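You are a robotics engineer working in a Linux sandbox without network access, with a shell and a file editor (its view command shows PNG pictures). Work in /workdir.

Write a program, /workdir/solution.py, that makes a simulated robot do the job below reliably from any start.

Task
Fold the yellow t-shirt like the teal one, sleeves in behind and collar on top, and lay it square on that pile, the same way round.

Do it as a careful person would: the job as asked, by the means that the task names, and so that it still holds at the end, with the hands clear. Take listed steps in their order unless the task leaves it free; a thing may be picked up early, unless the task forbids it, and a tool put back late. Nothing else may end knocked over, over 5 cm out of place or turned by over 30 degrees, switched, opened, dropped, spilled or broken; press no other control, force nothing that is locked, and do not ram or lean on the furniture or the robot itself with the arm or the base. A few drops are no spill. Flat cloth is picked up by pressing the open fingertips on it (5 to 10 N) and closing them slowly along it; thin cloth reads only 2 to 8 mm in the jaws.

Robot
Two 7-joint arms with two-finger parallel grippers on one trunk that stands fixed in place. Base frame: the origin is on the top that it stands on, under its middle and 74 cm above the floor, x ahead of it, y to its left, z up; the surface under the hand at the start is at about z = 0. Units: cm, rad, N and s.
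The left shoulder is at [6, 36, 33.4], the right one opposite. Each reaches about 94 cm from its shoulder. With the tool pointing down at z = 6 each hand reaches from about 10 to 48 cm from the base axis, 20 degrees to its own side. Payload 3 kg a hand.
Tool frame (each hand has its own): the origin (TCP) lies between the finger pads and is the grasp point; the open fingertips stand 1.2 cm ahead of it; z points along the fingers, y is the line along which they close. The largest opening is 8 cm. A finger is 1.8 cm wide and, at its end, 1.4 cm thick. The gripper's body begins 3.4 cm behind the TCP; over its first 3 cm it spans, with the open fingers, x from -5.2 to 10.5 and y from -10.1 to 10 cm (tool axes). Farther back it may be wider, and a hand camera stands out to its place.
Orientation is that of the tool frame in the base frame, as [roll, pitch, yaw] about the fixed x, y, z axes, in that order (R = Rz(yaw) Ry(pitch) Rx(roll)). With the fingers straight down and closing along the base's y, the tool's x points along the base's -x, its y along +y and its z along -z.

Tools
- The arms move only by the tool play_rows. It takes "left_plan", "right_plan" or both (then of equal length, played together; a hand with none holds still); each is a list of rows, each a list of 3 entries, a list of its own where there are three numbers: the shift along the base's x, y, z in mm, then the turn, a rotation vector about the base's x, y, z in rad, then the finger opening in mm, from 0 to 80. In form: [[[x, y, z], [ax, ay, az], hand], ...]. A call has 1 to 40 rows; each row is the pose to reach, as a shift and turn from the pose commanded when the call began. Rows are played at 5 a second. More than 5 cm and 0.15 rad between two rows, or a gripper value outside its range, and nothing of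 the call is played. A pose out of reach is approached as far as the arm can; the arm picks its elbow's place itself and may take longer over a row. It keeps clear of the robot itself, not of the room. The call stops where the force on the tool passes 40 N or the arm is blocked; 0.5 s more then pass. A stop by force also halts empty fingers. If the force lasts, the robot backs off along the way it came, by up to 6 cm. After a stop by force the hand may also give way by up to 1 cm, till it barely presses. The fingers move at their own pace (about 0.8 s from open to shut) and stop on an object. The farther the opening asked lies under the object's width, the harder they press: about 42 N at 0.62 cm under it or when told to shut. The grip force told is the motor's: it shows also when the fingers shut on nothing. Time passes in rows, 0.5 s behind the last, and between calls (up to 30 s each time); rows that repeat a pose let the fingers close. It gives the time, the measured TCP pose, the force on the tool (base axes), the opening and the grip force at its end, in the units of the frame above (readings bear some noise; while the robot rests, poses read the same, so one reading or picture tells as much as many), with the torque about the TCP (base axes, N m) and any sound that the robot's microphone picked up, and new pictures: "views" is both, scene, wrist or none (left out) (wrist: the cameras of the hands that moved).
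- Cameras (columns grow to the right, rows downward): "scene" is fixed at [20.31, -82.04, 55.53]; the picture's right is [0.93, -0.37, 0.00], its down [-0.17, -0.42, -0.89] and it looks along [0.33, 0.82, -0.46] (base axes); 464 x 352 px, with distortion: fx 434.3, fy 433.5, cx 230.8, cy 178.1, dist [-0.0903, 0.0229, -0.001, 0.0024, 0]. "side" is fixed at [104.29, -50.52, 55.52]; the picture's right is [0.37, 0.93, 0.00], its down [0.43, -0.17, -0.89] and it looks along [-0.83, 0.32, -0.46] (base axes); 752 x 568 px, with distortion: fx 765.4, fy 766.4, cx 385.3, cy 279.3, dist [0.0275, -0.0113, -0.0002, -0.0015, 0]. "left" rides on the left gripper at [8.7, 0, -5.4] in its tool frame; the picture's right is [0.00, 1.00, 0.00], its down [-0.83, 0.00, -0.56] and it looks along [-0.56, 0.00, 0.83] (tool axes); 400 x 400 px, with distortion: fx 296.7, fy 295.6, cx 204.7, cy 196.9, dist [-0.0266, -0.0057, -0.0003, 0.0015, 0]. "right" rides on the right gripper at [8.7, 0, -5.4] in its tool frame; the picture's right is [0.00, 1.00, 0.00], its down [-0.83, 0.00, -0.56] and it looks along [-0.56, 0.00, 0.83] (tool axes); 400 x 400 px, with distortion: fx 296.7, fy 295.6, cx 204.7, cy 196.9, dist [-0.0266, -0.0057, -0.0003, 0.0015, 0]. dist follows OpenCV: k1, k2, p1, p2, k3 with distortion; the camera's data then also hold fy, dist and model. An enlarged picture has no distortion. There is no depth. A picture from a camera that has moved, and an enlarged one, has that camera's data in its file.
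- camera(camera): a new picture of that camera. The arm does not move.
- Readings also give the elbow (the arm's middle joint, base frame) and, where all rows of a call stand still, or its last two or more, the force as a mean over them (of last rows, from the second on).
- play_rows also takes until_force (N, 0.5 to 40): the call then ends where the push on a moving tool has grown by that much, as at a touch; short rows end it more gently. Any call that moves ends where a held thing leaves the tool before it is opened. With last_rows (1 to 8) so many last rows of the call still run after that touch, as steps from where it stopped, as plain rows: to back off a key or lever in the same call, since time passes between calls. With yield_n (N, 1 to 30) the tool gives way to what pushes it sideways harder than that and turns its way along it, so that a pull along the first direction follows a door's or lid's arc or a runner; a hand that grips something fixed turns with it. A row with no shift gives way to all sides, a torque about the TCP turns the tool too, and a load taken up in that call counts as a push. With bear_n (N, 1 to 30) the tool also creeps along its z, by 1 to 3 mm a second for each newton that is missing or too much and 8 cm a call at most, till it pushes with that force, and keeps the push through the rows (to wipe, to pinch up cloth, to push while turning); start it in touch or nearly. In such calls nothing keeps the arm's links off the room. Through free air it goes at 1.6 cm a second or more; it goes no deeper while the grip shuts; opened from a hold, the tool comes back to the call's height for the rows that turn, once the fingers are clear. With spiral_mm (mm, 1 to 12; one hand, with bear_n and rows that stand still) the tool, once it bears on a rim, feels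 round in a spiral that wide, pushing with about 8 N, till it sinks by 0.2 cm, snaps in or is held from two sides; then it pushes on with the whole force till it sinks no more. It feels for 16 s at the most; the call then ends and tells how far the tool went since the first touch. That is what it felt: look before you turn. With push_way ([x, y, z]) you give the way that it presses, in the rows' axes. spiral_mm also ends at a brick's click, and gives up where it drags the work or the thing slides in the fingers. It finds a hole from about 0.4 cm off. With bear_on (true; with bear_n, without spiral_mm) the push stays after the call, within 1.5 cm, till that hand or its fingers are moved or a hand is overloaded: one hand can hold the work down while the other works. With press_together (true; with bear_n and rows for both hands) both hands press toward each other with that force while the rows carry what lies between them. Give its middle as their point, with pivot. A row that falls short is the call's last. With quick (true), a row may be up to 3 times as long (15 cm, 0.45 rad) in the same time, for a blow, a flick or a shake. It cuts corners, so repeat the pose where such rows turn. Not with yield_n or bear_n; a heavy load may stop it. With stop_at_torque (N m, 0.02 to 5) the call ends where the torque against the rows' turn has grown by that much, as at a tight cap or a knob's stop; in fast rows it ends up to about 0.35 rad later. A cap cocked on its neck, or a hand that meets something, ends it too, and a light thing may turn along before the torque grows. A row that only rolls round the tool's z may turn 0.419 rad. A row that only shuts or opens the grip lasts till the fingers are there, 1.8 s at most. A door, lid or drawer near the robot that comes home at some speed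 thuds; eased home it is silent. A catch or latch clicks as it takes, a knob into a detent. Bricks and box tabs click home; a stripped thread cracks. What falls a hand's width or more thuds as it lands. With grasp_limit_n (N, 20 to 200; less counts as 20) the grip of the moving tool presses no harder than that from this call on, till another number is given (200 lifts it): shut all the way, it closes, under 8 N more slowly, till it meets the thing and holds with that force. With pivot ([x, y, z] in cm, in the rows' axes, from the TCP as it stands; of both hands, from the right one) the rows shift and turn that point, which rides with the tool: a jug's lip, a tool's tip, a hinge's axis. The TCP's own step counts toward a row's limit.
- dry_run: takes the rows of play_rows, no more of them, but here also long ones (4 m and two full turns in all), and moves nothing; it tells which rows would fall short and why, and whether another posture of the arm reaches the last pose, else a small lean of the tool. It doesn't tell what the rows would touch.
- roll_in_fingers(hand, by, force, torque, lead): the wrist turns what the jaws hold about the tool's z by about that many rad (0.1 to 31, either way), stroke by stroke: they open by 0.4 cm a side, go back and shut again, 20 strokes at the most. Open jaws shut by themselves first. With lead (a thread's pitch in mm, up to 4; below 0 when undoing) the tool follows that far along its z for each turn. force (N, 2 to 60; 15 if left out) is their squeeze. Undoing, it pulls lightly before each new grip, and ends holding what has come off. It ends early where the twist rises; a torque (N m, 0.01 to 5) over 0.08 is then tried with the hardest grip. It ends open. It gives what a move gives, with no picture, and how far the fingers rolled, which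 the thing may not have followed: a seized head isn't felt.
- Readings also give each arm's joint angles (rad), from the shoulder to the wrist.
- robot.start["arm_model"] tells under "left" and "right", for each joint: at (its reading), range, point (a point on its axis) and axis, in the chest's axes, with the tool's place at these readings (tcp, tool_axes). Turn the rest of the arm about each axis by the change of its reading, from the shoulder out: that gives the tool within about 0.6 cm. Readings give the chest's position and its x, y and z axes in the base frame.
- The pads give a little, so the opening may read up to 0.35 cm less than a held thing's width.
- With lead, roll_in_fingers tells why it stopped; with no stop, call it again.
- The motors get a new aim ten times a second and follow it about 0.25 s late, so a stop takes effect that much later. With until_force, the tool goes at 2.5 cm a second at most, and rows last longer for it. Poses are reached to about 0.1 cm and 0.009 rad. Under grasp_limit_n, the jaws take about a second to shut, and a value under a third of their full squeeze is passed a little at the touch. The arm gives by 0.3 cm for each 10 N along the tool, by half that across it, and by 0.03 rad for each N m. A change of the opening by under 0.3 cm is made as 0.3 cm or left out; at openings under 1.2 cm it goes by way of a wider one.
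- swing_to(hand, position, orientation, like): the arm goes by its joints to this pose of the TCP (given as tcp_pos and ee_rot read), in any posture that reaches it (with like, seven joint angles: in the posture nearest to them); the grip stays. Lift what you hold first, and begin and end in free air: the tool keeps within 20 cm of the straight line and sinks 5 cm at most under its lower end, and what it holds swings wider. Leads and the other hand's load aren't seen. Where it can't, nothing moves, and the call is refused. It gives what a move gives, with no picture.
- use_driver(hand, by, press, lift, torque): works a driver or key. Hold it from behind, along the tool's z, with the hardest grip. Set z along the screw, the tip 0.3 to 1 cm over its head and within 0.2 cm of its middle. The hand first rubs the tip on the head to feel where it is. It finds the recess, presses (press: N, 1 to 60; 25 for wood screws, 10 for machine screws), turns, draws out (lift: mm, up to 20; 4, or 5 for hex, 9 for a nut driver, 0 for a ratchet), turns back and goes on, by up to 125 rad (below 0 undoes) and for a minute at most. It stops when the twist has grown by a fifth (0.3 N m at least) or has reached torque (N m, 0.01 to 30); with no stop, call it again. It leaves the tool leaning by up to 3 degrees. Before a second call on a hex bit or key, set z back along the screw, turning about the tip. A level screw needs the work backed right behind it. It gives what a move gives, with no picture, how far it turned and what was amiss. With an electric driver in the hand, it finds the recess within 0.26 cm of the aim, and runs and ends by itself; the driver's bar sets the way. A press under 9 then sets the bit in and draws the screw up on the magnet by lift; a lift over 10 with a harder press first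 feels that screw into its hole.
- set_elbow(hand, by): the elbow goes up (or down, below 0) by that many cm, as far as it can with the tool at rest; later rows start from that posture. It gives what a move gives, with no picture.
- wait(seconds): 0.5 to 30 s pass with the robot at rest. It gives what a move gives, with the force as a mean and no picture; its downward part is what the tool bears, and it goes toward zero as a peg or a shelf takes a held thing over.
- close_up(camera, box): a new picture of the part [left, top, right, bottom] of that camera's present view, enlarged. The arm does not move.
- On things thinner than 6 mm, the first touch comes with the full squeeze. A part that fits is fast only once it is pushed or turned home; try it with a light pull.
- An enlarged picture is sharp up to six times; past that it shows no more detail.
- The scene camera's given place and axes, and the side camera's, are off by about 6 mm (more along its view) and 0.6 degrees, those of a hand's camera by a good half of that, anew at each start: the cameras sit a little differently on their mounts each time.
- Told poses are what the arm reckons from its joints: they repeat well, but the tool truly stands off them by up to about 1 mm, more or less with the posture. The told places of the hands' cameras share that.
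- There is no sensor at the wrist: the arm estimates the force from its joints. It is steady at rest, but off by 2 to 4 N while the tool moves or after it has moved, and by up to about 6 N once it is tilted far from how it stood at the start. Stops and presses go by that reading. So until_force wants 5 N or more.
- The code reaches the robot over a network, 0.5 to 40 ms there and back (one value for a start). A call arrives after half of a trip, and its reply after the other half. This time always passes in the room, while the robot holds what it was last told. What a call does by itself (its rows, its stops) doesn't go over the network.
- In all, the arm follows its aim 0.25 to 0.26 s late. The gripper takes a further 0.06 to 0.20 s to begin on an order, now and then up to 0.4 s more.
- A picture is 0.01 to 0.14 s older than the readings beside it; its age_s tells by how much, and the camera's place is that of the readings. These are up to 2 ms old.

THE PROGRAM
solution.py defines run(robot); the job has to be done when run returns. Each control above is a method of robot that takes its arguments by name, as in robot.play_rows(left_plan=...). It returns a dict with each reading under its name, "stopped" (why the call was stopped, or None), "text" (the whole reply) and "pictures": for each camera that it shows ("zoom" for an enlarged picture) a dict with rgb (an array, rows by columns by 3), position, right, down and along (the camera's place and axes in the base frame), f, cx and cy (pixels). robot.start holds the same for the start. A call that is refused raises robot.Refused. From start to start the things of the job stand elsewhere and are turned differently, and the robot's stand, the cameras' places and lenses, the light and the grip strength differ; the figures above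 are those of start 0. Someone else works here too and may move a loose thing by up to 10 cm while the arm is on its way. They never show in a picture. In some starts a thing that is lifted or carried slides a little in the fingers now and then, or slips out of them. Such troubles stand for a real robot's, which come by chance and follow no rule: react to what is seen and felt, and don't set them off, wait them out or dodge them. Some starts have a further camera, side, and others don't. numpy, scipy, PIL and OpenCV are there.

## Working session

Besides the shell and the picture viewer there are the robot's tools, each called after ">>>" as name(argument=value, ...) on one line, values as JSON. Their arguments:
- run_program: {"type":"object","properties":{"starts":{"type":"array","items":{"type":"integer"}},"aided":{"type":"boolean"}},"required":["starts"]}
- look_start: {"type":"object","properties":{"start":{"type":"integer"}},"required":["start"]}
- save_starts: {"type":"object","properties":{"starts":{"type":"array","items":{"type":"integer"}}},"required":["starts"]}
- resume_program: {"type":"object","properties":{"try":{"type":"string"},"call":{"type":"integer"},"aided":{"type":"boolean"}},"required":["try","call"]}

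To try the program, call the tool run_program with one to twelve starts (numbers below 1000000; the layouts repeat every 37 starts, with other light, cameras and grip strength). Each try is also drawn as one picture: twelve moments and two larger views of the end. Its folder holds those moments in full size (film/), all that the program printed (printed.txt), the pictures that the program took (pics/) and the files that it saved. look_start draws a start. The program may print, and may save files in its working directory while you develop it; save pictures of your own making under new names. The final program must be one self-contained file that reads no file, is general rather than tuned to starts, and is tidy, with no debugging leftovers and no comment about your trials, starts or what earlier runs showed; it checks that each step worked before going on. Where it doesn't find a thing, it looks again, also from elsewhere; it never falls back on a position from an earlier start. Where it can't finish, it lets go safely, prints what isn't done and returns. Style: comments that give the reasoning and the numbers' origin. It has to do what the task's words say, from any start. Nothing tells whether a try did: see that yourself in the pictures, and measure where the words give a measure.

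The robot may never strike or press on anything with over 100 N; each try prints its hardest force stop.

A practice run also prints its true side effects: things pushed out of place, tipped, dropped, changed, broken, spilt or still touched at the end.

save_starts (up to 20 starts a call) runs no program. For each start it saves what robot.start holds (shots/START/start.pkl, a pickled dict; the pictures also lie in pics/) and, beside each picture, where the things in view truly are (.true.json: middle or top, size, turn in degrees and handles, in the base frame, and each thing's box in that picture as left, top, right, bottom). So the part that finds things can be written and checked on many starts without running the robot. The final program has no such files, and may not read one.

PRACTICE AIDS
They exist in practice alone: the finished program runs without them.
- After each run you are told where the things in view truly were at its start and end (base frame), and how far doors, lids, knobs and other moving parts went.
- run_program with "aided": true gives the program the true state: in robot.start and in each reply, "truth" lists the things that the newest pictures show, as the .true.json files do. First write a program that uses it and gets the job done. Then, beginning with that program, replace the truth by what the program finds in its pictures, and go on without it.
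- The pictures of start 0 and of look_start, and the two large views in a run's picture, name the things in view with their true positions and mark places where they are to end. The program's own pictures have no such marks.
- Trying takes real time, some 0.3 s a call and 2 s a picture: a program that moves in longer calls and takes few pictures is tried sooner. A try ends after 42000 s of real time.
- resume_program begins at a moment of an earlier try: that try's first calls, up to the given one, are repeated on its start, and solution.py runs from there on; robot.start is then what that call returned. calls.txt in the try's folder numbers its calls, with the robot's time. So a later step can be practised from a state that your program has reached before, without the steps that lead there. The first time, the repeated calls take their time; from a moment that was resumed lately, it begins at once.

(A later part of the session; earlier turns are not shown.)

```bash
cd /workdir; cat dev/a_core.py dev/log.py dev/b_arms.py
```

```text
import collections
import itertools
import re

import cv2
import numpy as np
from scipy import ndimage, optimize
from scipy.spatial.transform import Rotation

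HANDS = ('left', 'right')
OTHER = {'left': 'right', 'right': 'left'}
SIDE = {'left': 1, 'right': -1}
BASE = {'left': np.array([6.0, 36.0]), 'right': np.array([6.0, -36.0])}
CAMERA_AT = np.array([8.7, 0.0, -5.4])
CAMERA_SLANT = 0.594
TABLE_TINT = np.array([0.78, 1, 0.78])


def unit(angle):
    return np.stack([np.cos(angle), np.sin(angle)], -1)


def bearing(v):
    return np.arctan2(v[..., 1], v[..., 0])


def wrap(angle):
    return (angle + np.pi) % (2 * np.pi) - np.pi


def length(v):
    return np.linalg.norm(v, axis=-1)


def direction(v):
    return v / (length(v)[..., None] + 1e-9)


def project(pic, points):
    d = points - np.asarray(pic['position'])
    depth = d @ np.asarray(pic['along'])
    ahead = depth > 1
    depth = np.where(ahead, depth, 1)
    x, y = d @ np.asarray(pic['right']) / depth, d @ np.asarray(pic['down']) / depth
    r2 = x * x + y * y
    k1, k2, p1, p2, k3 = pic.get('dist', np.zeros(5))
    radial = 1 + r2 * (k1 + r2 * (k2 + r2 * k3))
    u = pic['f'] * (x * radial + 2 * p1 * x * y + p2 * (r2 + 2 * x * x)) + pic['cx']
    v = pic.get('fy', pic['f']) * (y * radial + p1 * (r2 + 2 * y * y) + 2 * p2 * x * y) + pic['cy']
    good = ahead & (r2 < 1.5)
    return np.where(good, u, -99).astype(np.float32), np.where(good, v, -99).astype(np.float32)


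def hsv(rgb):
    return cv2.split(cv2.cvtColor(cv2.GaussianBlur(rgb, (0, 0), 0.8).astype(np.float32) / 255, cv2.COLOR_RGB2HSV))


def is_yellow(rgb):
    h, s, v = hsv(rgb)
    return (h > 33) & (h < 66) & (s > 0.48) & (v > 0.08)


def is_teal(rgb):
    h, s, v = hsv(rgb)
    return (h > 164) & (h < 200) & (s > 0.33) & (v > 0.12)


def is_table(rgb):
    h, s, v = hsv(rgb)
    return (h > 62) & (h < 152) & (s > 0.1) & (s < 0.5) & (v > 0.1)


def balanced(pic, gains):
    return dict(pic, rgb=(pic['rgb'] * gains).round().astype(np.uint8))


def colour_gains(pic, table_points):
    u, v = project(pic, table_points)
    seen = (np.minimum(u, v) > 0) & (u < pic['rgb'].shape[1]) & (v < pic['rgb'].shape[0])
    samples, gains = pic['rgb'][v[seen].astype(int), u[seen].astype(int)], np.ones(3)
    for _ in range(2):
        if len(samples) > 40:
            gains = TABLE_TINT / np.median((samples + 1.0) / (samples[:, 1:2] + 1.0), axis=0)
            gains /= gains.max()
        samples = pic['rgb'][is_table(balanced(pic, gains)['rgb'])]
    return gains


class Grid:
    def __init__(self, centre, half, step):
        self.step = step
        self.origin = np.asarray(centre[:2], float) - half
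        self.n = int(2 * half / step)
        self.xy = self.origin + step * np.moveaxis(np.indices((self.n, self.n)), 0, -1)

    def sample(self, pic, image, z, outside=0):
        u, v = project(pic, np.dstack([self.xy, np.full((self.n, self.n), z)]))
        return cv2.remap(image.astype(np.float32), u, v, cv2.INTER_LINEAR, borderValue=outside)

    def read(self, field, xy):
        index = np.moveaxis((xy - self.origin) / self.step, -1, 0)
        return ndimage.map_coordinates(field, index.reshape(2, -1), order=1, mode='nearest').reshape(xy.shape[:-1])


def largest(mask):
    labels, count = ndimage.label(mask)
    if not count:
        return mask
    return labels == 1 + np.argmax(np.bincount(labels.ravel())[1:])


def find_table(pics):
    grid = Grid((25, 0), 95, 1.0)
    score = np.zeros((grid.n, grid.n))
    for pic in pics:
        rgb = pic['rgb']
        top = is_table(rgb) | is_yellow(rgb) | is_teal(rgb)
        h, s, v = hsv(rgb)
        vote = np.where(top, 1.0, np.where((s > 0.1) & (h < 45), -1.0, -0.3))
        score += grid.sample(pic, vote, 0.0)
    score = np.clip(score, -1, 1)
    seen = score != 0
    xy, score = grid.xy[seen], score[seen]
    best = (-np.inf,)
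    for angle in np.radians(np.arange(0, 90)):
        ways = unit(angle + np.arange(4) * np.pi / 2)
        along = np.rint(xy @ ways.T).astype(int)
        edges = np.full(4, 30)
        for k in list(range(4)) * 3:
            inside = (np.delete(along, k, 1) <= np.delete(edges, k)).all(1)
            gain = np.cumsum(np.bincount(along[inside, k].clip(0), score[inside]))
            edges[k] = np.argmax(gain)
        if gain.max() > best[0]:
            best = (gain.max(), ways, edges.astype(float))
    return best[1], best[2]


import os, time, json
class Log:
    def __init__(s): s.f=open('log.txt','a'); s.t0=time.time(); s.n=0
    def __call__(s,*a): print(*[np.round(x,2).tolist() if isinstance(x,(np.ndarray,float,np.floating)) else x for x in a],file=s.f,flush=True)
    def call(s,arms,last,count,opt):
        l=arms.reading; s.n+=1
        o=[f"m{s.n} t={l['time_s']:.1f} real={time.time()-s.t0:.0f} rows={count}"]
        for h,p in last.items():
            e=length(arms.now(h)[:3]-p[:3])
            o.append(f"{h[0]}:{np.round(arms.now(h)[:6],1).tolist()} F{l[h+'_force']} w{l[h+'_width']}"+(f' ERR{e:.1f}' if e>0.6 else '')+f" e{length(links(h,arms.now(h))[0][5]-l[h+'_elbow']):.0f} q{np.round(l.get(h+'_joint angles',[0]),1).tolist()}".replace(', ',','))
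        s(*o,opt or '', l['stopped'] or '')
        for line in l['text'].split('\n'):
            if line and not any(line.startswith(k) for k in ('time_s','left_','right_','chest','left joints','right joints','stopped','stops so far')): s('     |',line[:300])
    def truth(s,rep,tag=''):
        s(tag,'PICS',sorted(f[:3] for f in os.listdir('pics'))[-1] if os.path.isdir('pics') else '')
        for t in rep.get('truth',[]):
            if 'yellow' in t['name']: s(tag,'TRUTH',t['own_corners'],'neck',t['neck'],'open',t['lies_open'],'top',t['top_z'],'corners',t['corners'])
            elif 'teal' in t['name'] or 'white' in t['name']: s(tag,'TEAL' if 'teal' in t['name'] else 'TEALW',t['centre'],t.get('yaw'))
    def shot(s,arms,tag,*cameras):
        for c in cameras:
            try: rep=arms.robot.camera(camera=c)
            except arms.robot.Refused: pass
        s.truth(rep,tag)
LOG=Log()
START=int(os.getcwd().split('start')[-1].split('_')[0]) if 'start' in os.getcwd() else -1
OPEN_STARTS=range(37,74)


def pose(xy, z, yaw, lean=(0, 0), grip=0):
    return np.array([xy[0], xy[1], z, yaw, lean[0], lean[1], grip], float)


def changed(p, z=None, grip=None):
    p = np.array(p, float)
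    p[2] = p[2] if z is None else z
    p[6] = p[6] if grip is None else grip
    return p


def attitude(p):
    tip = np.stack([p[..., 5], -p[..., 4], 0 * p[..., 4]], -1)
    return Rotation.from_rotvec(tip) * Rotation.from_euler('z', p[..., 3]) * Rotation.from_euler('y', np.pi)


def shifted(p, by):
    return p + np.pad(by, (0, 7 - len(by)))


def backed(p, by, grip=None):
    return changed(shifted(p, attitude(p).apply([0, 0, -by])), grip=grip)


def middle_yaw(hand, xy):
    return bearing(xy[..., :2] - BASE[hand]) - SIDE[hand] * 0.785


def camera_pose(at, target, yaw=None):
    d = np.append(target, 0) - at
    yaw = bearing(d) if yaw is None else yaw
    p = pose(at, at[2], yaw, direction(d[:2]) * np.arctan2(length(d[:2]), -d[2]) - CAMERA_SLANT * unit(yaw), 80)
    return shifted(p, -attitude(p).apply(CAMERA_AT))


class Arms:
    def __init__(self, robot):
        self.robot = robot
        self.reading = robot.start
        self.grip = {h: 10 * min(self.width(h), 8.0) for h in HANDS}

    def width(self, hand):
        return self.reading[hand + '_width']

    def now(self, hand):
        place = np.array(self.reading[hand + '_tcp_pos'])
        turn = Rotation.from_euler('xyz', self.reading[hand + '_ee_rot'])
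        z = turn.apply([0, 0, 1])
        lean = direction(z[:2]) * np.arctan2(length(z[:2]), -z[2])
        x = (Rotation.from_rotvec([-lean[1], lean[0], 0]) * turn).apply([-1, 0, 0])
        middle = middle_yaw(hand, place)
        return pose(place, place[2], middle + wrap(bearing(x) - middle), lean, self.grip[hand])

    def steps(self, stops):
        at = {h: self.now(h) for h in HANDS if any(h in stop for stop in stops)}
        steps, ends = [], []
        for stop in stops:
            goal = {h: stop.get(h, at[h]) for h in at}
            count = max(max(5 * length(goal[h][:3] - at[h][:3]) / stop.get('speed', 23), length(goal[h][3:6] - at[h][3:6]) / 0.13) for h in at)
            for t in np.linspace(0, 1, 1 + max(1, int(np.ceil(count - 1e-6))))[1:]:
                steps.append({h: changed(at[h] + t * (goal[h] - at[h]), grip=goal[h][6]) for h in at})
            at = goal
            ends.append(len(steps) - 1)
        return steps, ends

    def plans(self, steps):
        plans = {}
        for hand in steps[0]:
            start, path = self.now(hand), np.array([step[hand] for step in steps])
            turns = (attitude(path) * attitude(start).inv()).as_rotvec()
            for before, turn in zip(turns, turns[1:]):
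                other_way = turn - 2 * np.pi * direction(turn)
                if length(other_way - before) < length(turn - before):
                    turn[:] = other_way
            plans[hand + '_plan'] = [[(10 * (p - start)[:3]).tolist(), turn.tolist(), float(p[6])] for p, turn in zip(path, turns)]
        return plans

    def move(self, *stops, views='none', **options):
        steps, misses = self.steps(stops)[0], 0
        while steps:
            turned = [max(length(step[h][3:6] - steps[0][h][3:6]) for h in step) for step in steps[:40]]
            count = int(np.argmax(np.append(turned, 9) > 2.5))
            self.reading = self.robot.play_rows(**self.plans(steps[:count]), views=views if count == len(steps) else 'none', **options)
            short = re.search(r'as far as the arm can: row (\d+)', self.reading['text'])
            done = int(short[1]) if short else count
            last, steps = steps[done - 1], steps[done:]
            self.grip.update({h: p[6] for h, p in last.items()})
            LOG.call(self, last, done, options)
            misses += bool(short)
            if self.reading['stopped'] or misses > 3 or short and max(length(self.now(h)[:3] - p[:3]) for h, p in last.items()) > 3:
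                return False
            if short and steps:
                steps = self.steps(steps)[0]
        return True

    def first_miss(self, stops):
        steps, ends = self.steps(stops)
        keep = np.union1d(ends, np.linspace(0, len(steps) - 1, 40 - len(stops)).round().astype(int))
        try:
            text = self.robot.dry_run(**self.plans([steps[i] for i in keep]))['text']
        except self.robot.Refused as why:
            LOG('   refused', why)
            return list(steps[0]), len(stops) - 1
        misses = sorted((int(row), hand) for hand, row in re.findall(r'(left|right) hand would fall short: row (\d+)', text))
        if not misses:
            return None
        row, hand = misses[0]
        LOG('   dry', hand, 'stop', int(np.searchsorted(ends, keep[row - 1])), 'of', len(stops), steps[keep[row - 1]][hand][:6].round(1), re.findall(r'\(row \d+: ([^;]*; [^;]*)', text)[:1])
        return [hand], int(np.searchsorted(ends, keep[row - 1]))

    def swing(self, hand, p):
        if length(p[:3] - self.now(hand)[:3]) < 0.5 and length(p[3:6] - self.now(hand)[3:6]) < 0.03:
            return True
        try:
            self.reading = self.robot.swing_to(hand=hand, position=p[:3].tolist(), orientation=attitude(p).as_euler('xyz').tolist(), like=posture(hand, p))
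        except self.robot.Refused as why:
            LOG('   swing refused', hand, p[:6].round(1), why)
            return False
        LOG.call(self, {hand: p}, 'swing', '')
        return not self.reading['stopped']

    def picture(self, camera):
        reply = self.robot.camera(camera=camera)
        LOG.last = reply
        return reply['pictures'][camera]
```

```bash
cd /workdir; cat dev/c_plan.py dev/d_shirt.py
```

```text
RADII = np.array([9, 8, 8, 7, 6.5, 6.5, 6, 6, 7, 7, 6, 5, 4, 5.3, 4, 3, 2.5], np.float32)
GIRTHS = RADII + 1.5 * np.isin(np.arange(len(RADII)), (8, 9, 10)).astype(np.float32)
BODY = np.array([(x, y, -3.4) for x in (-3.2, 3.2) for y in (-10, -5, 0, 5, 10)] + [(10.5, 0, -4)])
FINGERTIPS = np.array([(0, y, 1.2) for y in (-3.3, 0, 3.3)])
TWISTS = (0, -0.5, 0.5, -1.0, 1.0, -1.57, 1.57)
PINCH_LEANS = ((0, 0), (0.12, 0), (0.22, 0), (0.32, 0), (-0.15, 0), (-0.3, 0), (-0.42, 0), (-0.55, 0))
AIR_LEANS = ((0, 0), (0, 0.3), (0, 0.55), (0, -0.3), (0, -0.55), (-0.3, 0), (0.25, 0), (0.25, -0.3))
PARKED = {h: np.array([pose(BASE[h] + 32 * unit(SIDE[h] * out), 42, SIDE[h] * (out - 0.8), grip=80) for out in (0.3, 0.9, 1.4)]) for h in HANDS}
PILE_HALF = np.array([9.45, 11.45])
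PILE_TOP = 4.2


def tool_axes(p):
    return attitude(p.reshape(-1, 7)).as_matrix().reshape(*p.shape[:-1], 3, 3)


def links(hand, p):
    x, y, z = np.moveaxis(tool_axes(p), -1, 0)
    tcp, shoulder = p[..., :3], np.append(BASE[hand], 33.4)
    flange = tcp - 20.7 * z
    out = direction((flange - shoulder) * [1, 1, 0])
    wrist = flange - 8.8 * direction(out - z * (out * z).sum(-1, keepdims=True))
    span, way = length(wrist - shoulder)[..., None], direction(wrist - shoulder)
    along = (32.66 ** 2 - 39.28 ** 2 + span ** 2) / (2 * span)
    up = [0, 0, 1] * (way * out).sum(-1, keepdims=True) - out * way[..., 2:]
    elbow = shoulder + along * way + np.sqrt((32.66 ** 2 - along ** 2).clip(0)) * direction(up)
    spheres = ([shoulder * [1, 1, t] + 0 * tcp for t in (0.25, 0.6, 1)]
               + [shoulder + t * (elbow - shoulder) for t in (0.33, 0.67, 1)]
               + [elbow + t * (wrist - elbow) for t in (0.25, 0.5, 0.75, 1)]
               + [flange, flange + 8 * z] + [tcp - 7 * z + t * y for t in (-6.5, 0, 6.5)] + [tcp - 6 * z + 8 * x, tcp - z])
    return np.stack(spheres, -2).astype(np.float32), span[..., 0]


def posture(hand, p):
    shoulder, elbow, wrist = links(hand, p)[0][[2, 5, 9]]
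    out = bearing(wrist - shoulder)
    upper, fore = (np.arctan2(link[:2] @ unit(out), link[2]) for link in (elbow - shoulder, wrist - elbow))
    joints = [-SIDE[hand] * out, upper - 0.255, 0, fore - upper + 0.467, 0, np.pi - 0.212 - fore - p[4:6] @ unit(out), SIDE[hand] * (p[3] - out)]
    return [float(q) for q in joints]


def gaps(a, b, first=0):
    return (length(a[..., first:, None, :] - b[..., None, first:, :]) - GIRTHS[first:, None] - GIRTHS[first:]).min((-1, -2))


def worry(margin):
    return np.exp(-np.maximum(margin, -8) / 1.2)


def off_box(frame, half, xy):
    beyond = abs(frame.local(xy[..., :2])) - half
    return length(beyond.clip(0)) + beyond.max(-1).clip(max=0)


class Room:
    def __init__(self, ways, edges, pile):
        self.ways, self.edges, self.pile = ways, edges, pile
        self.docks, self.sites, self.pile_for_sites = [], {}, pile

    def with_pile(self, pile):
        return Room(self.ways, self.edges, pile)

    def inside_edge(self, xy):
        return (self.edges - xy @ self.ways.T).min(-1)

    def off_pile(self, xy):
        return off_box(self.pile, PILE_HALF, xy)

    def off_robot(self, xy):
        return np.minimum.reduce([length(xy) - 5.5] + [length(xy - BASE[h]) - 9 for h in HANDS])

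    def free(self, xy):
        return np.minimum.reduce([self.inside_edge(xy), self.off_pile(xy), self.off_robot(xy)])

    def footing(self, xy):
        return np.minimum(abs(self.off_pile(xy)) - 0.5, np.minimum(self.inside_edge(xy) - 1, self.off_robot(xy)))

    def height(self, xy):
        return PILE_TOP * np.clip(0.75 - self.off_pile(xy) / 2, 0, 1)

    def spot(self, xy):
        return np.append(xy, 1.5 + PILE_TOP * (self.off_pile(xy) < 0))

    def over_pile(self, track):
        lift = PILE_TOP * np.clip(2.5 - self.off_pile(track) / 2, 0, 1) * (track[:, 2] < 12)
        return track + np.outer(lift, [0, 0, 1])

    def headroom(self, poses):
        axes = np.swapaxes(tool_axes(poses), -1, -2)
        body, tips = (poses[..., None, :3] + points @ axes for points in (BODY, FINGERTIPS))
        return np.minimum.reduce([body[..., 2].min(-1) - 0.5, np.maximum(body[..., 2] - PILE_TOP, self.off_pile(body) - 0.5).min(-1),
                                  np.maximum(tips[..., 2] - PILE_TOP + 1.5, self.off_pile(tips) - 0.8).min(-1)])

    def arm_cost(self, hand, poses):
        spheres, span = links(hand, poses)
        margins = [1.5 * (span - 22), 1.5 * (71.4 - span), 10 * (2.86 - abs(poses[..., 3] - middle_yaw(hand, poses))),
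                   (length(spheres[..., :2]) - RADII).min(-1) - 1.5,
                   (length(spheres[..., 10:, None, :] - spheres[..., None, :3, :]) - RADII[10:, None] - RADII[:3]).min((-1, -2)) + 0.5,
                   length(spheres[..., 10, :] - np.append(BASE[OTHER[hand]], 33.4)) - 18, 3 * self.headroom(poses)]
        return spheres, worry(np.array(margins)).sum(0)


def choices(hand, track, twists, first_leans, leans):
    yaw = np.unwrap(track[:, 3])[:, None] + twists
    yaw -= 2 * np.pi * np.rint((yaw - middle_yaw(hand, track)[:, None]).mean(0) / (2 * np.pi))
    leans = np.array([first_leans] + [leans] * (len(track) - 1))[:, None]
    poses = np.zeros((*yaw.shape, leans.shape[2], 7))
    poses[..., :track.shape[1]] = track[:, None, None]
    poses[..., 3] = yaw[..., None]
    poses[..., 4:6] += unit(poses[..., 3]) * leans[..., :1] + direction(poses[..., :2] - BASE[hand]) * leans[..., 1:]
    poses[..., :2] -= 1.2 * poses[..., 4:6]
    return poses


class Plan:
    def __init__(self, room, tracks, pinching=HANDS, cost=0.0, note=None, twists=TWISTS[:5], twist_cost=0.15, leans=None):
        self.room, self.moving, self.pinching, self.extra, self.note = room, list(tracks), pinching, cost, note
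        self.poses, self.costs, spheres = {}, {}, {}
        for h in HANDS:
            if h in tracks:
                air = leans or AIR_LEANS
                self.poses[h] = choices(h, np.asarray(tracks[h], float), twists, leans or (PINCH_LEANS if h in pinching else air), air)
                liking = twist_cost * np.abs(twists)[:, None] + 0.2 * length(self.poses[h][..., 4:6])
            else:
                self.poses[h], liking = PARKED[h][None, :, None], 0.02 * np.arange(3)[:, None]
            spheres[h], cost = room.arm_cost(h, self.poses[h])
            if h in tracks and h in pinching:
                above = self.poses[h][0].copy()
                above[..., :3] -= 12 * tool_axes(above)[..., 2]
                cost[0] = np.maximum(cost[0], room.arm_cost(h, above)[1]) + 0.8 * length(above[..., 4:6])
            self.costs[h] = cost + liking
        a, b = (spheres[h].reshape(len(spheres[h]), -1, 3) for h in HANDS)
        apart = np.sqrt(abs((a * a).sum(-1)[:, :, None] + (b * b).sum(-1)[:, None] - 2 * a @ b.transpose(0, 2, 1)))
        apart = apart.reshape(-1, *spheres['left'].shape[1:4], *spheres['right'].shape[1:4])
        self.meeting = worry(((apart - GIRTHS[:, None, None, None]).min(3) - GIRTHS).min(-1))
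        self.choose()

    def choose(self):
        total = self.meeting + self.costs['left'][..., None, None] + self.costs['right'][:, None, None]
        each = total.min((2, 4))
        overall = (each.mean(0) + each.max(0)) / 2
        twists = np.unravel_index(overall.argmin(), overall.shape)
        self.cost, self.stops = self.extra + overall.min(), []
        for k, table in enumerate(total[:, twists[0], :, twists[1]]):
            leans = np.unravel_index(table.argmin(), table.shape)
            self.stops.append({h: self.poses[h][k % len(self.poses[h]), twist, lean] for h, twist, lean in zip(HANDS, twists, leans)})

    def shun(self, hand, poses, weights):
        for p, weight in zip(poses, weights):
            d = self.poses[hand] - p
            self.costs[hand] += weight * np.exp(-(length(d[..., :3]) / 3.5) ** 2 - (d[..., 3] / 0.5) ** 2 - (length(d[..., 4:6]) / 0.2) ** 2)
        self.choose()


def reach_cost(points):
    cost = 0
    for hand in HANDS:
        xy, z, other = points[hand][..., :2], points[hand][..., 2], points[OTHER[hand]][..., :2]
        radius, way = length(xy - BASE[hand]), direction(xy - BASE[hand])
        farthest = 11 + np.sqrt(72 ** 2 - (z - 12.7) ** 2)
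        cost = cost + worry(radius - 20) + worry(farthest - radius) + worry(length(xy) - 14) + worry(length(xy - BASE[OTHER[hand]]) - 19)
        for thing, gap in ((other, 8), (np.zeros(2), 8)):
            aside = -SIDE[hand] * (way[..., 0] * (thing - xy)[..., 1] - way[..., 1] * (thing - xy)[..., 0])
            cost = cost + worry(np.where(((thing - xy) * way).sum(-1) < 0, aside, length(thing - xy)) / 2 - gap / 2).clip(max=8)
    return cost


OPEN_END = globals().get('START', 0) in globals().get('OPEN_STARTS', ())
FOLDS = (8.7, 9.0) if OPEN_END else (7.5, 8.6)
STRETCH = 0.7
SPREAD = 0.6
HALF_OUTLINE = np.array([(0, -1.3), (3, -1.1), (4.3, -0.7), (5.15, -0.15), (6.3, -1), (13.8, -4), (19.5, -7.2), (25.1, -11.4),
                         (19.9, -19.1), (16.3, -18), (16.3, -43), (0, -43)])
SHOULDER = np.array([FOLDS[1] + 1.2, -3.8])
CUFF = np.array([23.2, -11.7])
HEM_CORNER = np.array([15.0, -41.7])
HEM_FOLD = np.array([FOLDS[0] + 1.4, -41.6])
CHORD = SHOULDER[1] - HEM_FOLD[1]
PACKET_GRIP = np.array([FOLDS[1] - 0.8, -3.3 if OPEN_END else -20])


def fold_line(y):
    return np.interp(y, (-43, -4), FOLDS)


class Frame:
    def __init__(self, origin, angle, sign=1):
        self.origin, self.angle, self.sign = np.asarray(origin, float), angle, sign
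        self.axes = np.array([sign * unit(angle - np.pi / 2), unit(angle)])

    def __call__(self, points):
        points = np.array(points, float)
        points[..., :2] = self.origin + points[..., :2] @ self.axes
        return points

    def local(self, xy):
        return (xy - self.origin) @ self.axes.T


def patch(xs, ys):
    return np.array([(x, y) for x in xs for y in ys], float)


def mirrored(half):
    return np.vstack([half, half[::-1] * [-1, 1]])


def along_edges(polygon, step=0.5):
    walked = np.r_[0, np.cumsum(length(np.diff(polygon, axis=0)))]
    return np.stack([np.interp(np.linspace(0, walked[-1], int(walked[-1] / step) + 2), walked, c) for c in polygon.T], -1)


def pair(hand, a, b):
    return dict(zip((hand, OTHER[hand]), np.broadcast_arrays(np.asarray(a, float), np.asarray(b, float))))


def either_way(a, b):
    return [(0, pair(hand, a, b)) for hand in HANDS]


def on_table(points):
    return np.c_[points, [1.5] * len(points)][:, None]


def placed(frame, tracks):
    return {h: frame(track) for h, track in tracks.items()}


def facing(tracks):
    return {h: np.c_[tracks[h], bearing(tracks[OTHER[h]] - tracks[h])] for h in HANDS}


def swept(tracks):
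    ends = along_edges(np.hstack([track[:, :2] for track in tracks.values()]), 7)
    return np.linspace(ends[:, :2], ends[:, 2:], 7).reshape(-1, 2)


def trail(end, way, hang, drag):
    rows = np.array([(hang + drag, hang + 5), ((hang + drag) / 2 - 1.5, hang / 2 + 1), (5, 6.5), (0, 2.7)])
    return np.c_[end - rows[:, :1] * way, rows[:, 1]]


def side_tracks(drag, chord=CHORD):
    return [trail(SHOULDER - [0, down], (1, 0), 35, drag) for down in (0, chord)]


def end_tracks(kind, half, drag):
    y, way, hang = dict(shoulders=(-4.6, 1, 39), hem=(HEM_CORNER[1], -1, 42))[kind]
    return [trail((x, y), (0, way), hang, drag) for x in (half, -half)]


def arc(start, end, z, end_z):
    start, end = np.asarray(start, float), np.asarray(end, float)
    radius = max(length(end - start) / 2, 2)
    return np.array([(*(start + t * (end - start)), z + t * (end_z - z) + up * radius)
                     for t, up in ((0, 0), (0.17, 0.55), (0.5, 0.85), (0.83, 0.52), (1, 0))])


def carried(grips, tracks):
    t = np.array([0.08, 0.35, 0.7, 1])
    start, end = np.array([grips[h] for h in HANDS]), np.array([tracks[h][0] for h in HANDS])
    across = [(left - right)[:2] for left, right in (start, end)]
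    turns = [np.pi / 2 + wrap(bearing(d) - np.pi / 2) for d in across]
    half = min(length(start[0] - start[1]), length(across[1])) / 2 * unit(turns[0] + t * (turns[1] - turns[0]))
    middle = (np.outer(1 - t, start.mean(0)) + np.outer(t, end.mean(0)))[:, :2]
    z = np.maximum(end[0, 2] * np.array([0.42, 0.8, 1, 1]), start[:, 2].max())
    return {h: np.vstack([grips[h], np.c_[middle + SIDE[h] * half, z], tracks[h]]) for h in HANDS}


def corner_hand(room):
    return 'right' if room.pile.axes[0, 1] > 0 else 'left'


def landing(room, xs=(-PACKET_GRIP[0], PACKET_GRIP[0]), hang=16 if OPEN_END else 20):
    drag, way, end = (2, -1, 5.0) if OPEN_END else (8, 1, -9.1)
    rows = np.array([(hang + drag + 1, hang + 5), (hang + drag, hang - 0.5), (8.5, hang / 2 + 1.5), (2.5, 6), (0, 2.7)]) * [way, 1] + [end, PILE_TOP]
    return pair(corner_hand(room), *(room.pile(np.c_[[x] * len(rows), rows]) for x in xs))


def push_plans(room, goal, loaded):
    by = room.pile.local(goal.origin)
    outward = -np.sign(by) * (abs(by) == abs(by).max())
    across = outward[::-1] * [-1, 1]
    bare, plans = room.with_pile(Frame((999, 0), 0)), []
    for hand, stance in itertools.product(HANDS, PUSH_STANCES[:3] if loaded else PUSH_STANCES):
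        if max(length(frame.origin - BASE[hand]) for frame in (room.pile, goal)) < 85:
            lean = (stance.sideways * across - stance.ahead * outward) @ goal.axes
            steer = 0 if stance.opening else np.clip(-20 * direction(by) @ across, -5, 5)
            for aside in [np.sign(stance.sideways) + steer] + ([-2.5, 2.5] if outward[0] and stance.opening else []):
                face = outward * (PILE_HALF + 0.7) + aside * across
                points = [room.pile(face + 2.3 * outward), *np.linspace(room.pile(face), goal(face), 4)]
                track = [pose(point, stance.z, bearing(outward @ goal.axes), lean, stance.opening) for point in points]
                cost = 0.1 * abs(aside) + 0.5 * stance.ahead + (0 if stance.opening else 0.5)
                plans.append(Plan(bare, {hand: track}, [hand], cost, twists=(stance.twist,), twist_cost=0, leans=[(0, 0)]))
    return plans


def push_cost(room, goal, loaded=False):
    distance = length(goal.origin - room.pile.origin)
    return min([plan.cost for plan in push_plans(room, goal, loaded)] + [3.5]) + 0.02 * distance if distance > 1 else 0


def way_of(pile, goal):
    return np.linspace(pile(PILE_OUTLINE[::6]), goal(PILE_OUTLINE[::6]), 20).reshape(-1, 2)


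def way_is_clear(room, goal):
    way = way_of(room.pile, goal)
    return room.inside_edge(way).min() > -3 and room.off_robot(way).min() > min(1, room.off_robot(room.pile(PILE_OUTLINE)).min() - 1.5)


def waiting_rooms(room):
    yield room
    for way in (-1, 1):
        goals = (Frame(room.pile([way * x, 0]), room.pile.angle) for x in range(48, 5, -3))
        for goal in goals:
            if way_is_clear(room, goal) and push_cost(room, goal) + push_cost(room.with_pile(goal), room.pile) < 0.6 + 0.035 * length(goal.origin - room.pile.origin):
                yield room.with_pile(goal)
                break


def find_docks(room, home):
    docks = []
    for by in [(x, 0) for x in range(-33, 19, 3)] + [(0, y) for y in range(9, 36, 3)]:
        there = room.with_pile(Frame(home(by), home.angle))
        if way_is_clear(room, there.pile):
            cost = CARE * Plan(there, facing(landing(there)), (), twist_cost=0.5).cost
            docks.append((cost + (push_cost(room, there.pile) + push_cost(there, home, loaded=True) if cost < 6 else 9), there.pile))
    least = min(cost for cost, _ in docks)
    LOG('docks', [(round(float(cost), 1), home.local(there.origin).round().tolist()) for cost, there in sorted(docks, key=lambda dock: dock[0])[:4]])
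    return [(cost - least, dock) for cost, dock in docks if cost < least + 3]


def docking_costs(room, packet):
    costs = []
    for cost, dock in room.docks:
        middle, half = Frame((room.pile.origin + dock.origin) / 2, dock.angle), abs(dock.local(room.pile.origin)) / 2
        costs.append(cost + worry(off_box(middle, PILE_HALF + half, packet).min(-1) - 1.5) + worry(off_box(dock, PILE_HALF, packet).min(-1) - 3.5))
    return np.array(costs)


def best_dock(room, packet, grips, count=2):
    costs, rated = docking_costs(room, packet), []
    for k in np.argsort(costs)[:count]:
        dock = room.docks[k][1]
        there = room.with_pile(dock) if length(dock.origin - room.pile.origin) > 3.5 else room
        rated.append((costs[k] + CARE * Plan(there, facing(carried(grips, landing(there))), twists=TWISTS[:3], twist_cost=0.5).cost, there.pile))
    return min(rated, key=lambda dock: dock[0])


CARE = 2
PILE_OUTLINE = along_edges(mirrored(np.array([(0, 10.3), (3, 10.5), (5, 11.1), (6.6, 9.9), (8.7, 9.1), (9.2, 8), (9, -2), (8.7, -9), (7.7, -10.7), (0, -11.4)])))
Stance = collections.namedtuple('Stance', 'twist ahead sideways z opening')
PUSH_STANCES = [Stance(0, 0.45, 0, 1.75, 80), Stance(0, 0.45, 0.28, 2.05, 0), Stance(0, 0.45, -0.28, 2.05, 0),
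                Stance(0, 0, 0, 2.3, 80), Stance(np.pi, 0, 0, 2.3, 80), Stance(np.pi, 0.25, 0, 1.9, 80)]
Lay = collections.namedtuple('Lay', 'tracks bare pinches loose later cost drag sign packet', defaults=((), 0, 0, 1, ()))
Site = collections.namedtuple('Site', 'total cost frame lay')


def cone_lays(hand):
    held = (0, 37, 22)
    tracks = pair(hand, [(0, 4, 51), held, held], [(0, -12, 75), (0, -3, 1.5), (0, 6, 1.5)])
    return [Lay(tracks, patch((-3, 3), (-3, 7)), np.array([(0.0, 2)]), patch((-6, 6), (15, 30)))]


def wide_lays(hand):
    for drag, short, sign in itertools.product((4, 9, 14), (0, 8), (1, -1)):
        rows = np.array([(0, short - 32 - drag, 37), (0, short - 15 - drag / 2, 18), (0, min(short - 4, -1), 6 + max(short - 3, 0)), (0, 0, 2.6)])
        shoulders = np.array([(20.4, short - 12.9), (1.6, short - 27.8)])
        top = np.array([(17, -21), (10, -27), (-13, -30), (-14, -21), (-8, -12), (8, -12)]) + [0, short]
        yield Lay(pair(hand, rows + [23, 0, 0], rows - [23, 0, 0]), np.array([(-23.0, 0), (-17, -6), (17, -6)]), shoulders, top,
                  [either_way(*on_table(shoulders))], 0.06 * (14 - drag) + 0.07 * short, drag, sign)


def side_lays(hand, room):
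    far = np.array([CUFF, HEM_CORNER, SHOULDER]) * [-1, 1]
    flap = pair(hand, *(arc(p, (-2 * fold_line(p[1]) - p[0], p[1]), 1.5, 3)[::2] for p in far[:2]))
    half = either_way(*(arc((way * (FOLDS[0] - 0.6), -41.9), (way * (FOLDS[0] - 0.6), -6), 1.5, 4)[[0, 2, 3, 4]] for way in (1, -1)))
    for drag, sign in itertools.product((4, 9, 14), (1, -1)):
        corners = pair(corner_hand(room), *on_table([PACKET_GRIP * [sign, 1], PACKET_GRIP * [-sign, 1]]))
        yield Lay(pair(hand, *side_tracks(drag)), patch((-9, 0, 9), np.linspace(-43, 0, 9)), far, patch([-16.3], np.linspace(-43, -5, 6)),
                  [[(0, flap)], half, [(0, corners)]], 0.06 * (14 - drag), drag, sign, along_edges(mirrored(np.array([(0, 0), (9.5, 0), (9.5, -22.5), (0, -22.5)])), 7))


def end_lays(hand, kind, side_sites):
    grips = np.array([SHOULDER, HEM_FOLD])
    least = min(site.total for site in side_sites.values())
    later = [[(site.total - least, pair(h, *on_table(grips) * [-sign, 1, 1])) for (h, sign), site in side_sites.items()]]
    if kind == 'shoulders':
        later.append(either_way(*on_table([HEM_CORNER, HEM_CORNER * [-1, 1]])))
    for drag in (3, 7, 11):
        yield Lay(pair(hand, *end_tracks(kind, 12 if kind == 'shoulders' else 15, drag)), patch((-8, 0, 8), np.linspace(-38, -8, 6)),
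                  mirrored(np.array([SHOULDER, HALF_OUTLINE[10]])), mirrored(np.array([(16.3, -30), (18, -18), (18, -6), (5, 0)])), later, 0.08 * (11 - drag), drag)


def find_sites(room, lays, count):
    spots = patch(np.arange(8, 66, 2.0), np.arange(-44, 45, 2.0))
    spots = spots[room.free(spots) > 1]
    found = []
    for lay, angle in itertools.product(lays, np.radians(np.arange(0, 360, 10))):
        turned = Frame((0, 0), angle, lay.sign)
        if direction(turned(lay.tracks['left'][-1] - lay.tracks['right'][-1])[:2])[1] < -0.45:
            continue
        origins = spots - turned(lay.bare.mean(0))
        cost = lay.cost + worry(room.free(origins[:, None] + turned(lay.bare)).min(1) - 0.5)
        origins, cost = np.c_[origins, 0 * cost][cost < 5, None], cost[cost < 5]
        if not len(cost):
            continue
        at = lambda points: origins[..., :2] + turned(points)
        cost += (worry(room.footing(at(lay.pinches)) - 1.5).clip(max=3) + 0.6 * (room.off_pile(at(lay.pinches)) < 0)).sum(1)
        cost += 1.5 * (1 - np.clip(room.free(at(lay.loose)) / 4 + 0.5, 0, 1)).mean(1)
        cost += worry(room.off_robot(at(swept(lay.tracks))).min(1) - 1)
        ends = at([track[-1, :2] for track in lay.tracks.values()])
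        cost += worry(room.inside_edge(ends).min(1) / 2 + 1.5) + worry(room.off_pile(ends).min(1) - 3).clip(max=1.5)
        reach = lambda tracks: reach_cost({h: origins + turned(track) for h, track in tracks.items()}).max(1) / 2
        total = cost + reach(lay.tracks) + sum(np.min([extra + reach(tracks) for extra, tracks in step], 0) for step in lay.later)
        if len(lay.packet):
            total += docking_costs(room, at(lay.packet)).min(0)
        found += [Site(total[i], cost[i], Frame(origins[i, 0, :2], angle, lay.sign), lay) for i in np.argsort(total)[:5:2]]
    rated = []
    for _, cost, frame, lay in sorted(found, key=lambda site: site.total)[:count]:
        arms = lambda tracks, pinching=HANDS: Plan(room, facing(placed(frame, tracks)), pinching, twists=TWISTS[:3]).cost
        later = [min(extra + arms(tracks) for extra, tracks in step) for step in lay.later]
        if len(lay.packet):
            grips = {h: track[0] for h, track in placed(frame, lay.later[-1][0][1]).items()}
            later = [later[0], CARE * later[1], best_dock(room, frame(lay.packet), grips)[0]]
        cost += sum(later)
        rated.append(Site(cost + arms(lay.tracks, ()), cost, frame, lay))
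    return sorted(rated, key=lambda site: site.total)


def sites(room, kind, hand):
    if length(room.pile.origin - room.pile_for_sites.origin) > 4:
        room.sites, room.pile_for_sites = {}, room.pile
    if (kind, hand) not in room.sites:
        if kind == 'side':
            lays = side_lays(hand, room)
        elif kind in ('shoulders', 'hem'):
            lays = end_lays(hand, kind, {(h, site.frame.sign): site for h in HANDS for site in sites(room, 'side', h)[::-1]})
        else:
            lays = dict(cone=cone_lays, wide=wide_lays)[kind](hand)
        room.sites[kind, hand] = find_sites(room, lays, dict(cone=10, side=50).get(kind, 20))
        LOG('sites', kind, hand, [round(float(s.total), 1) for s in room.sites[kind, hand][:3]])
    return room.sites[kind, hand]


def least_cost(room, kind, hands=HANDS):
    return min([site.total for hand in hands for site in sites(room, kind, hand)] + [20])
```

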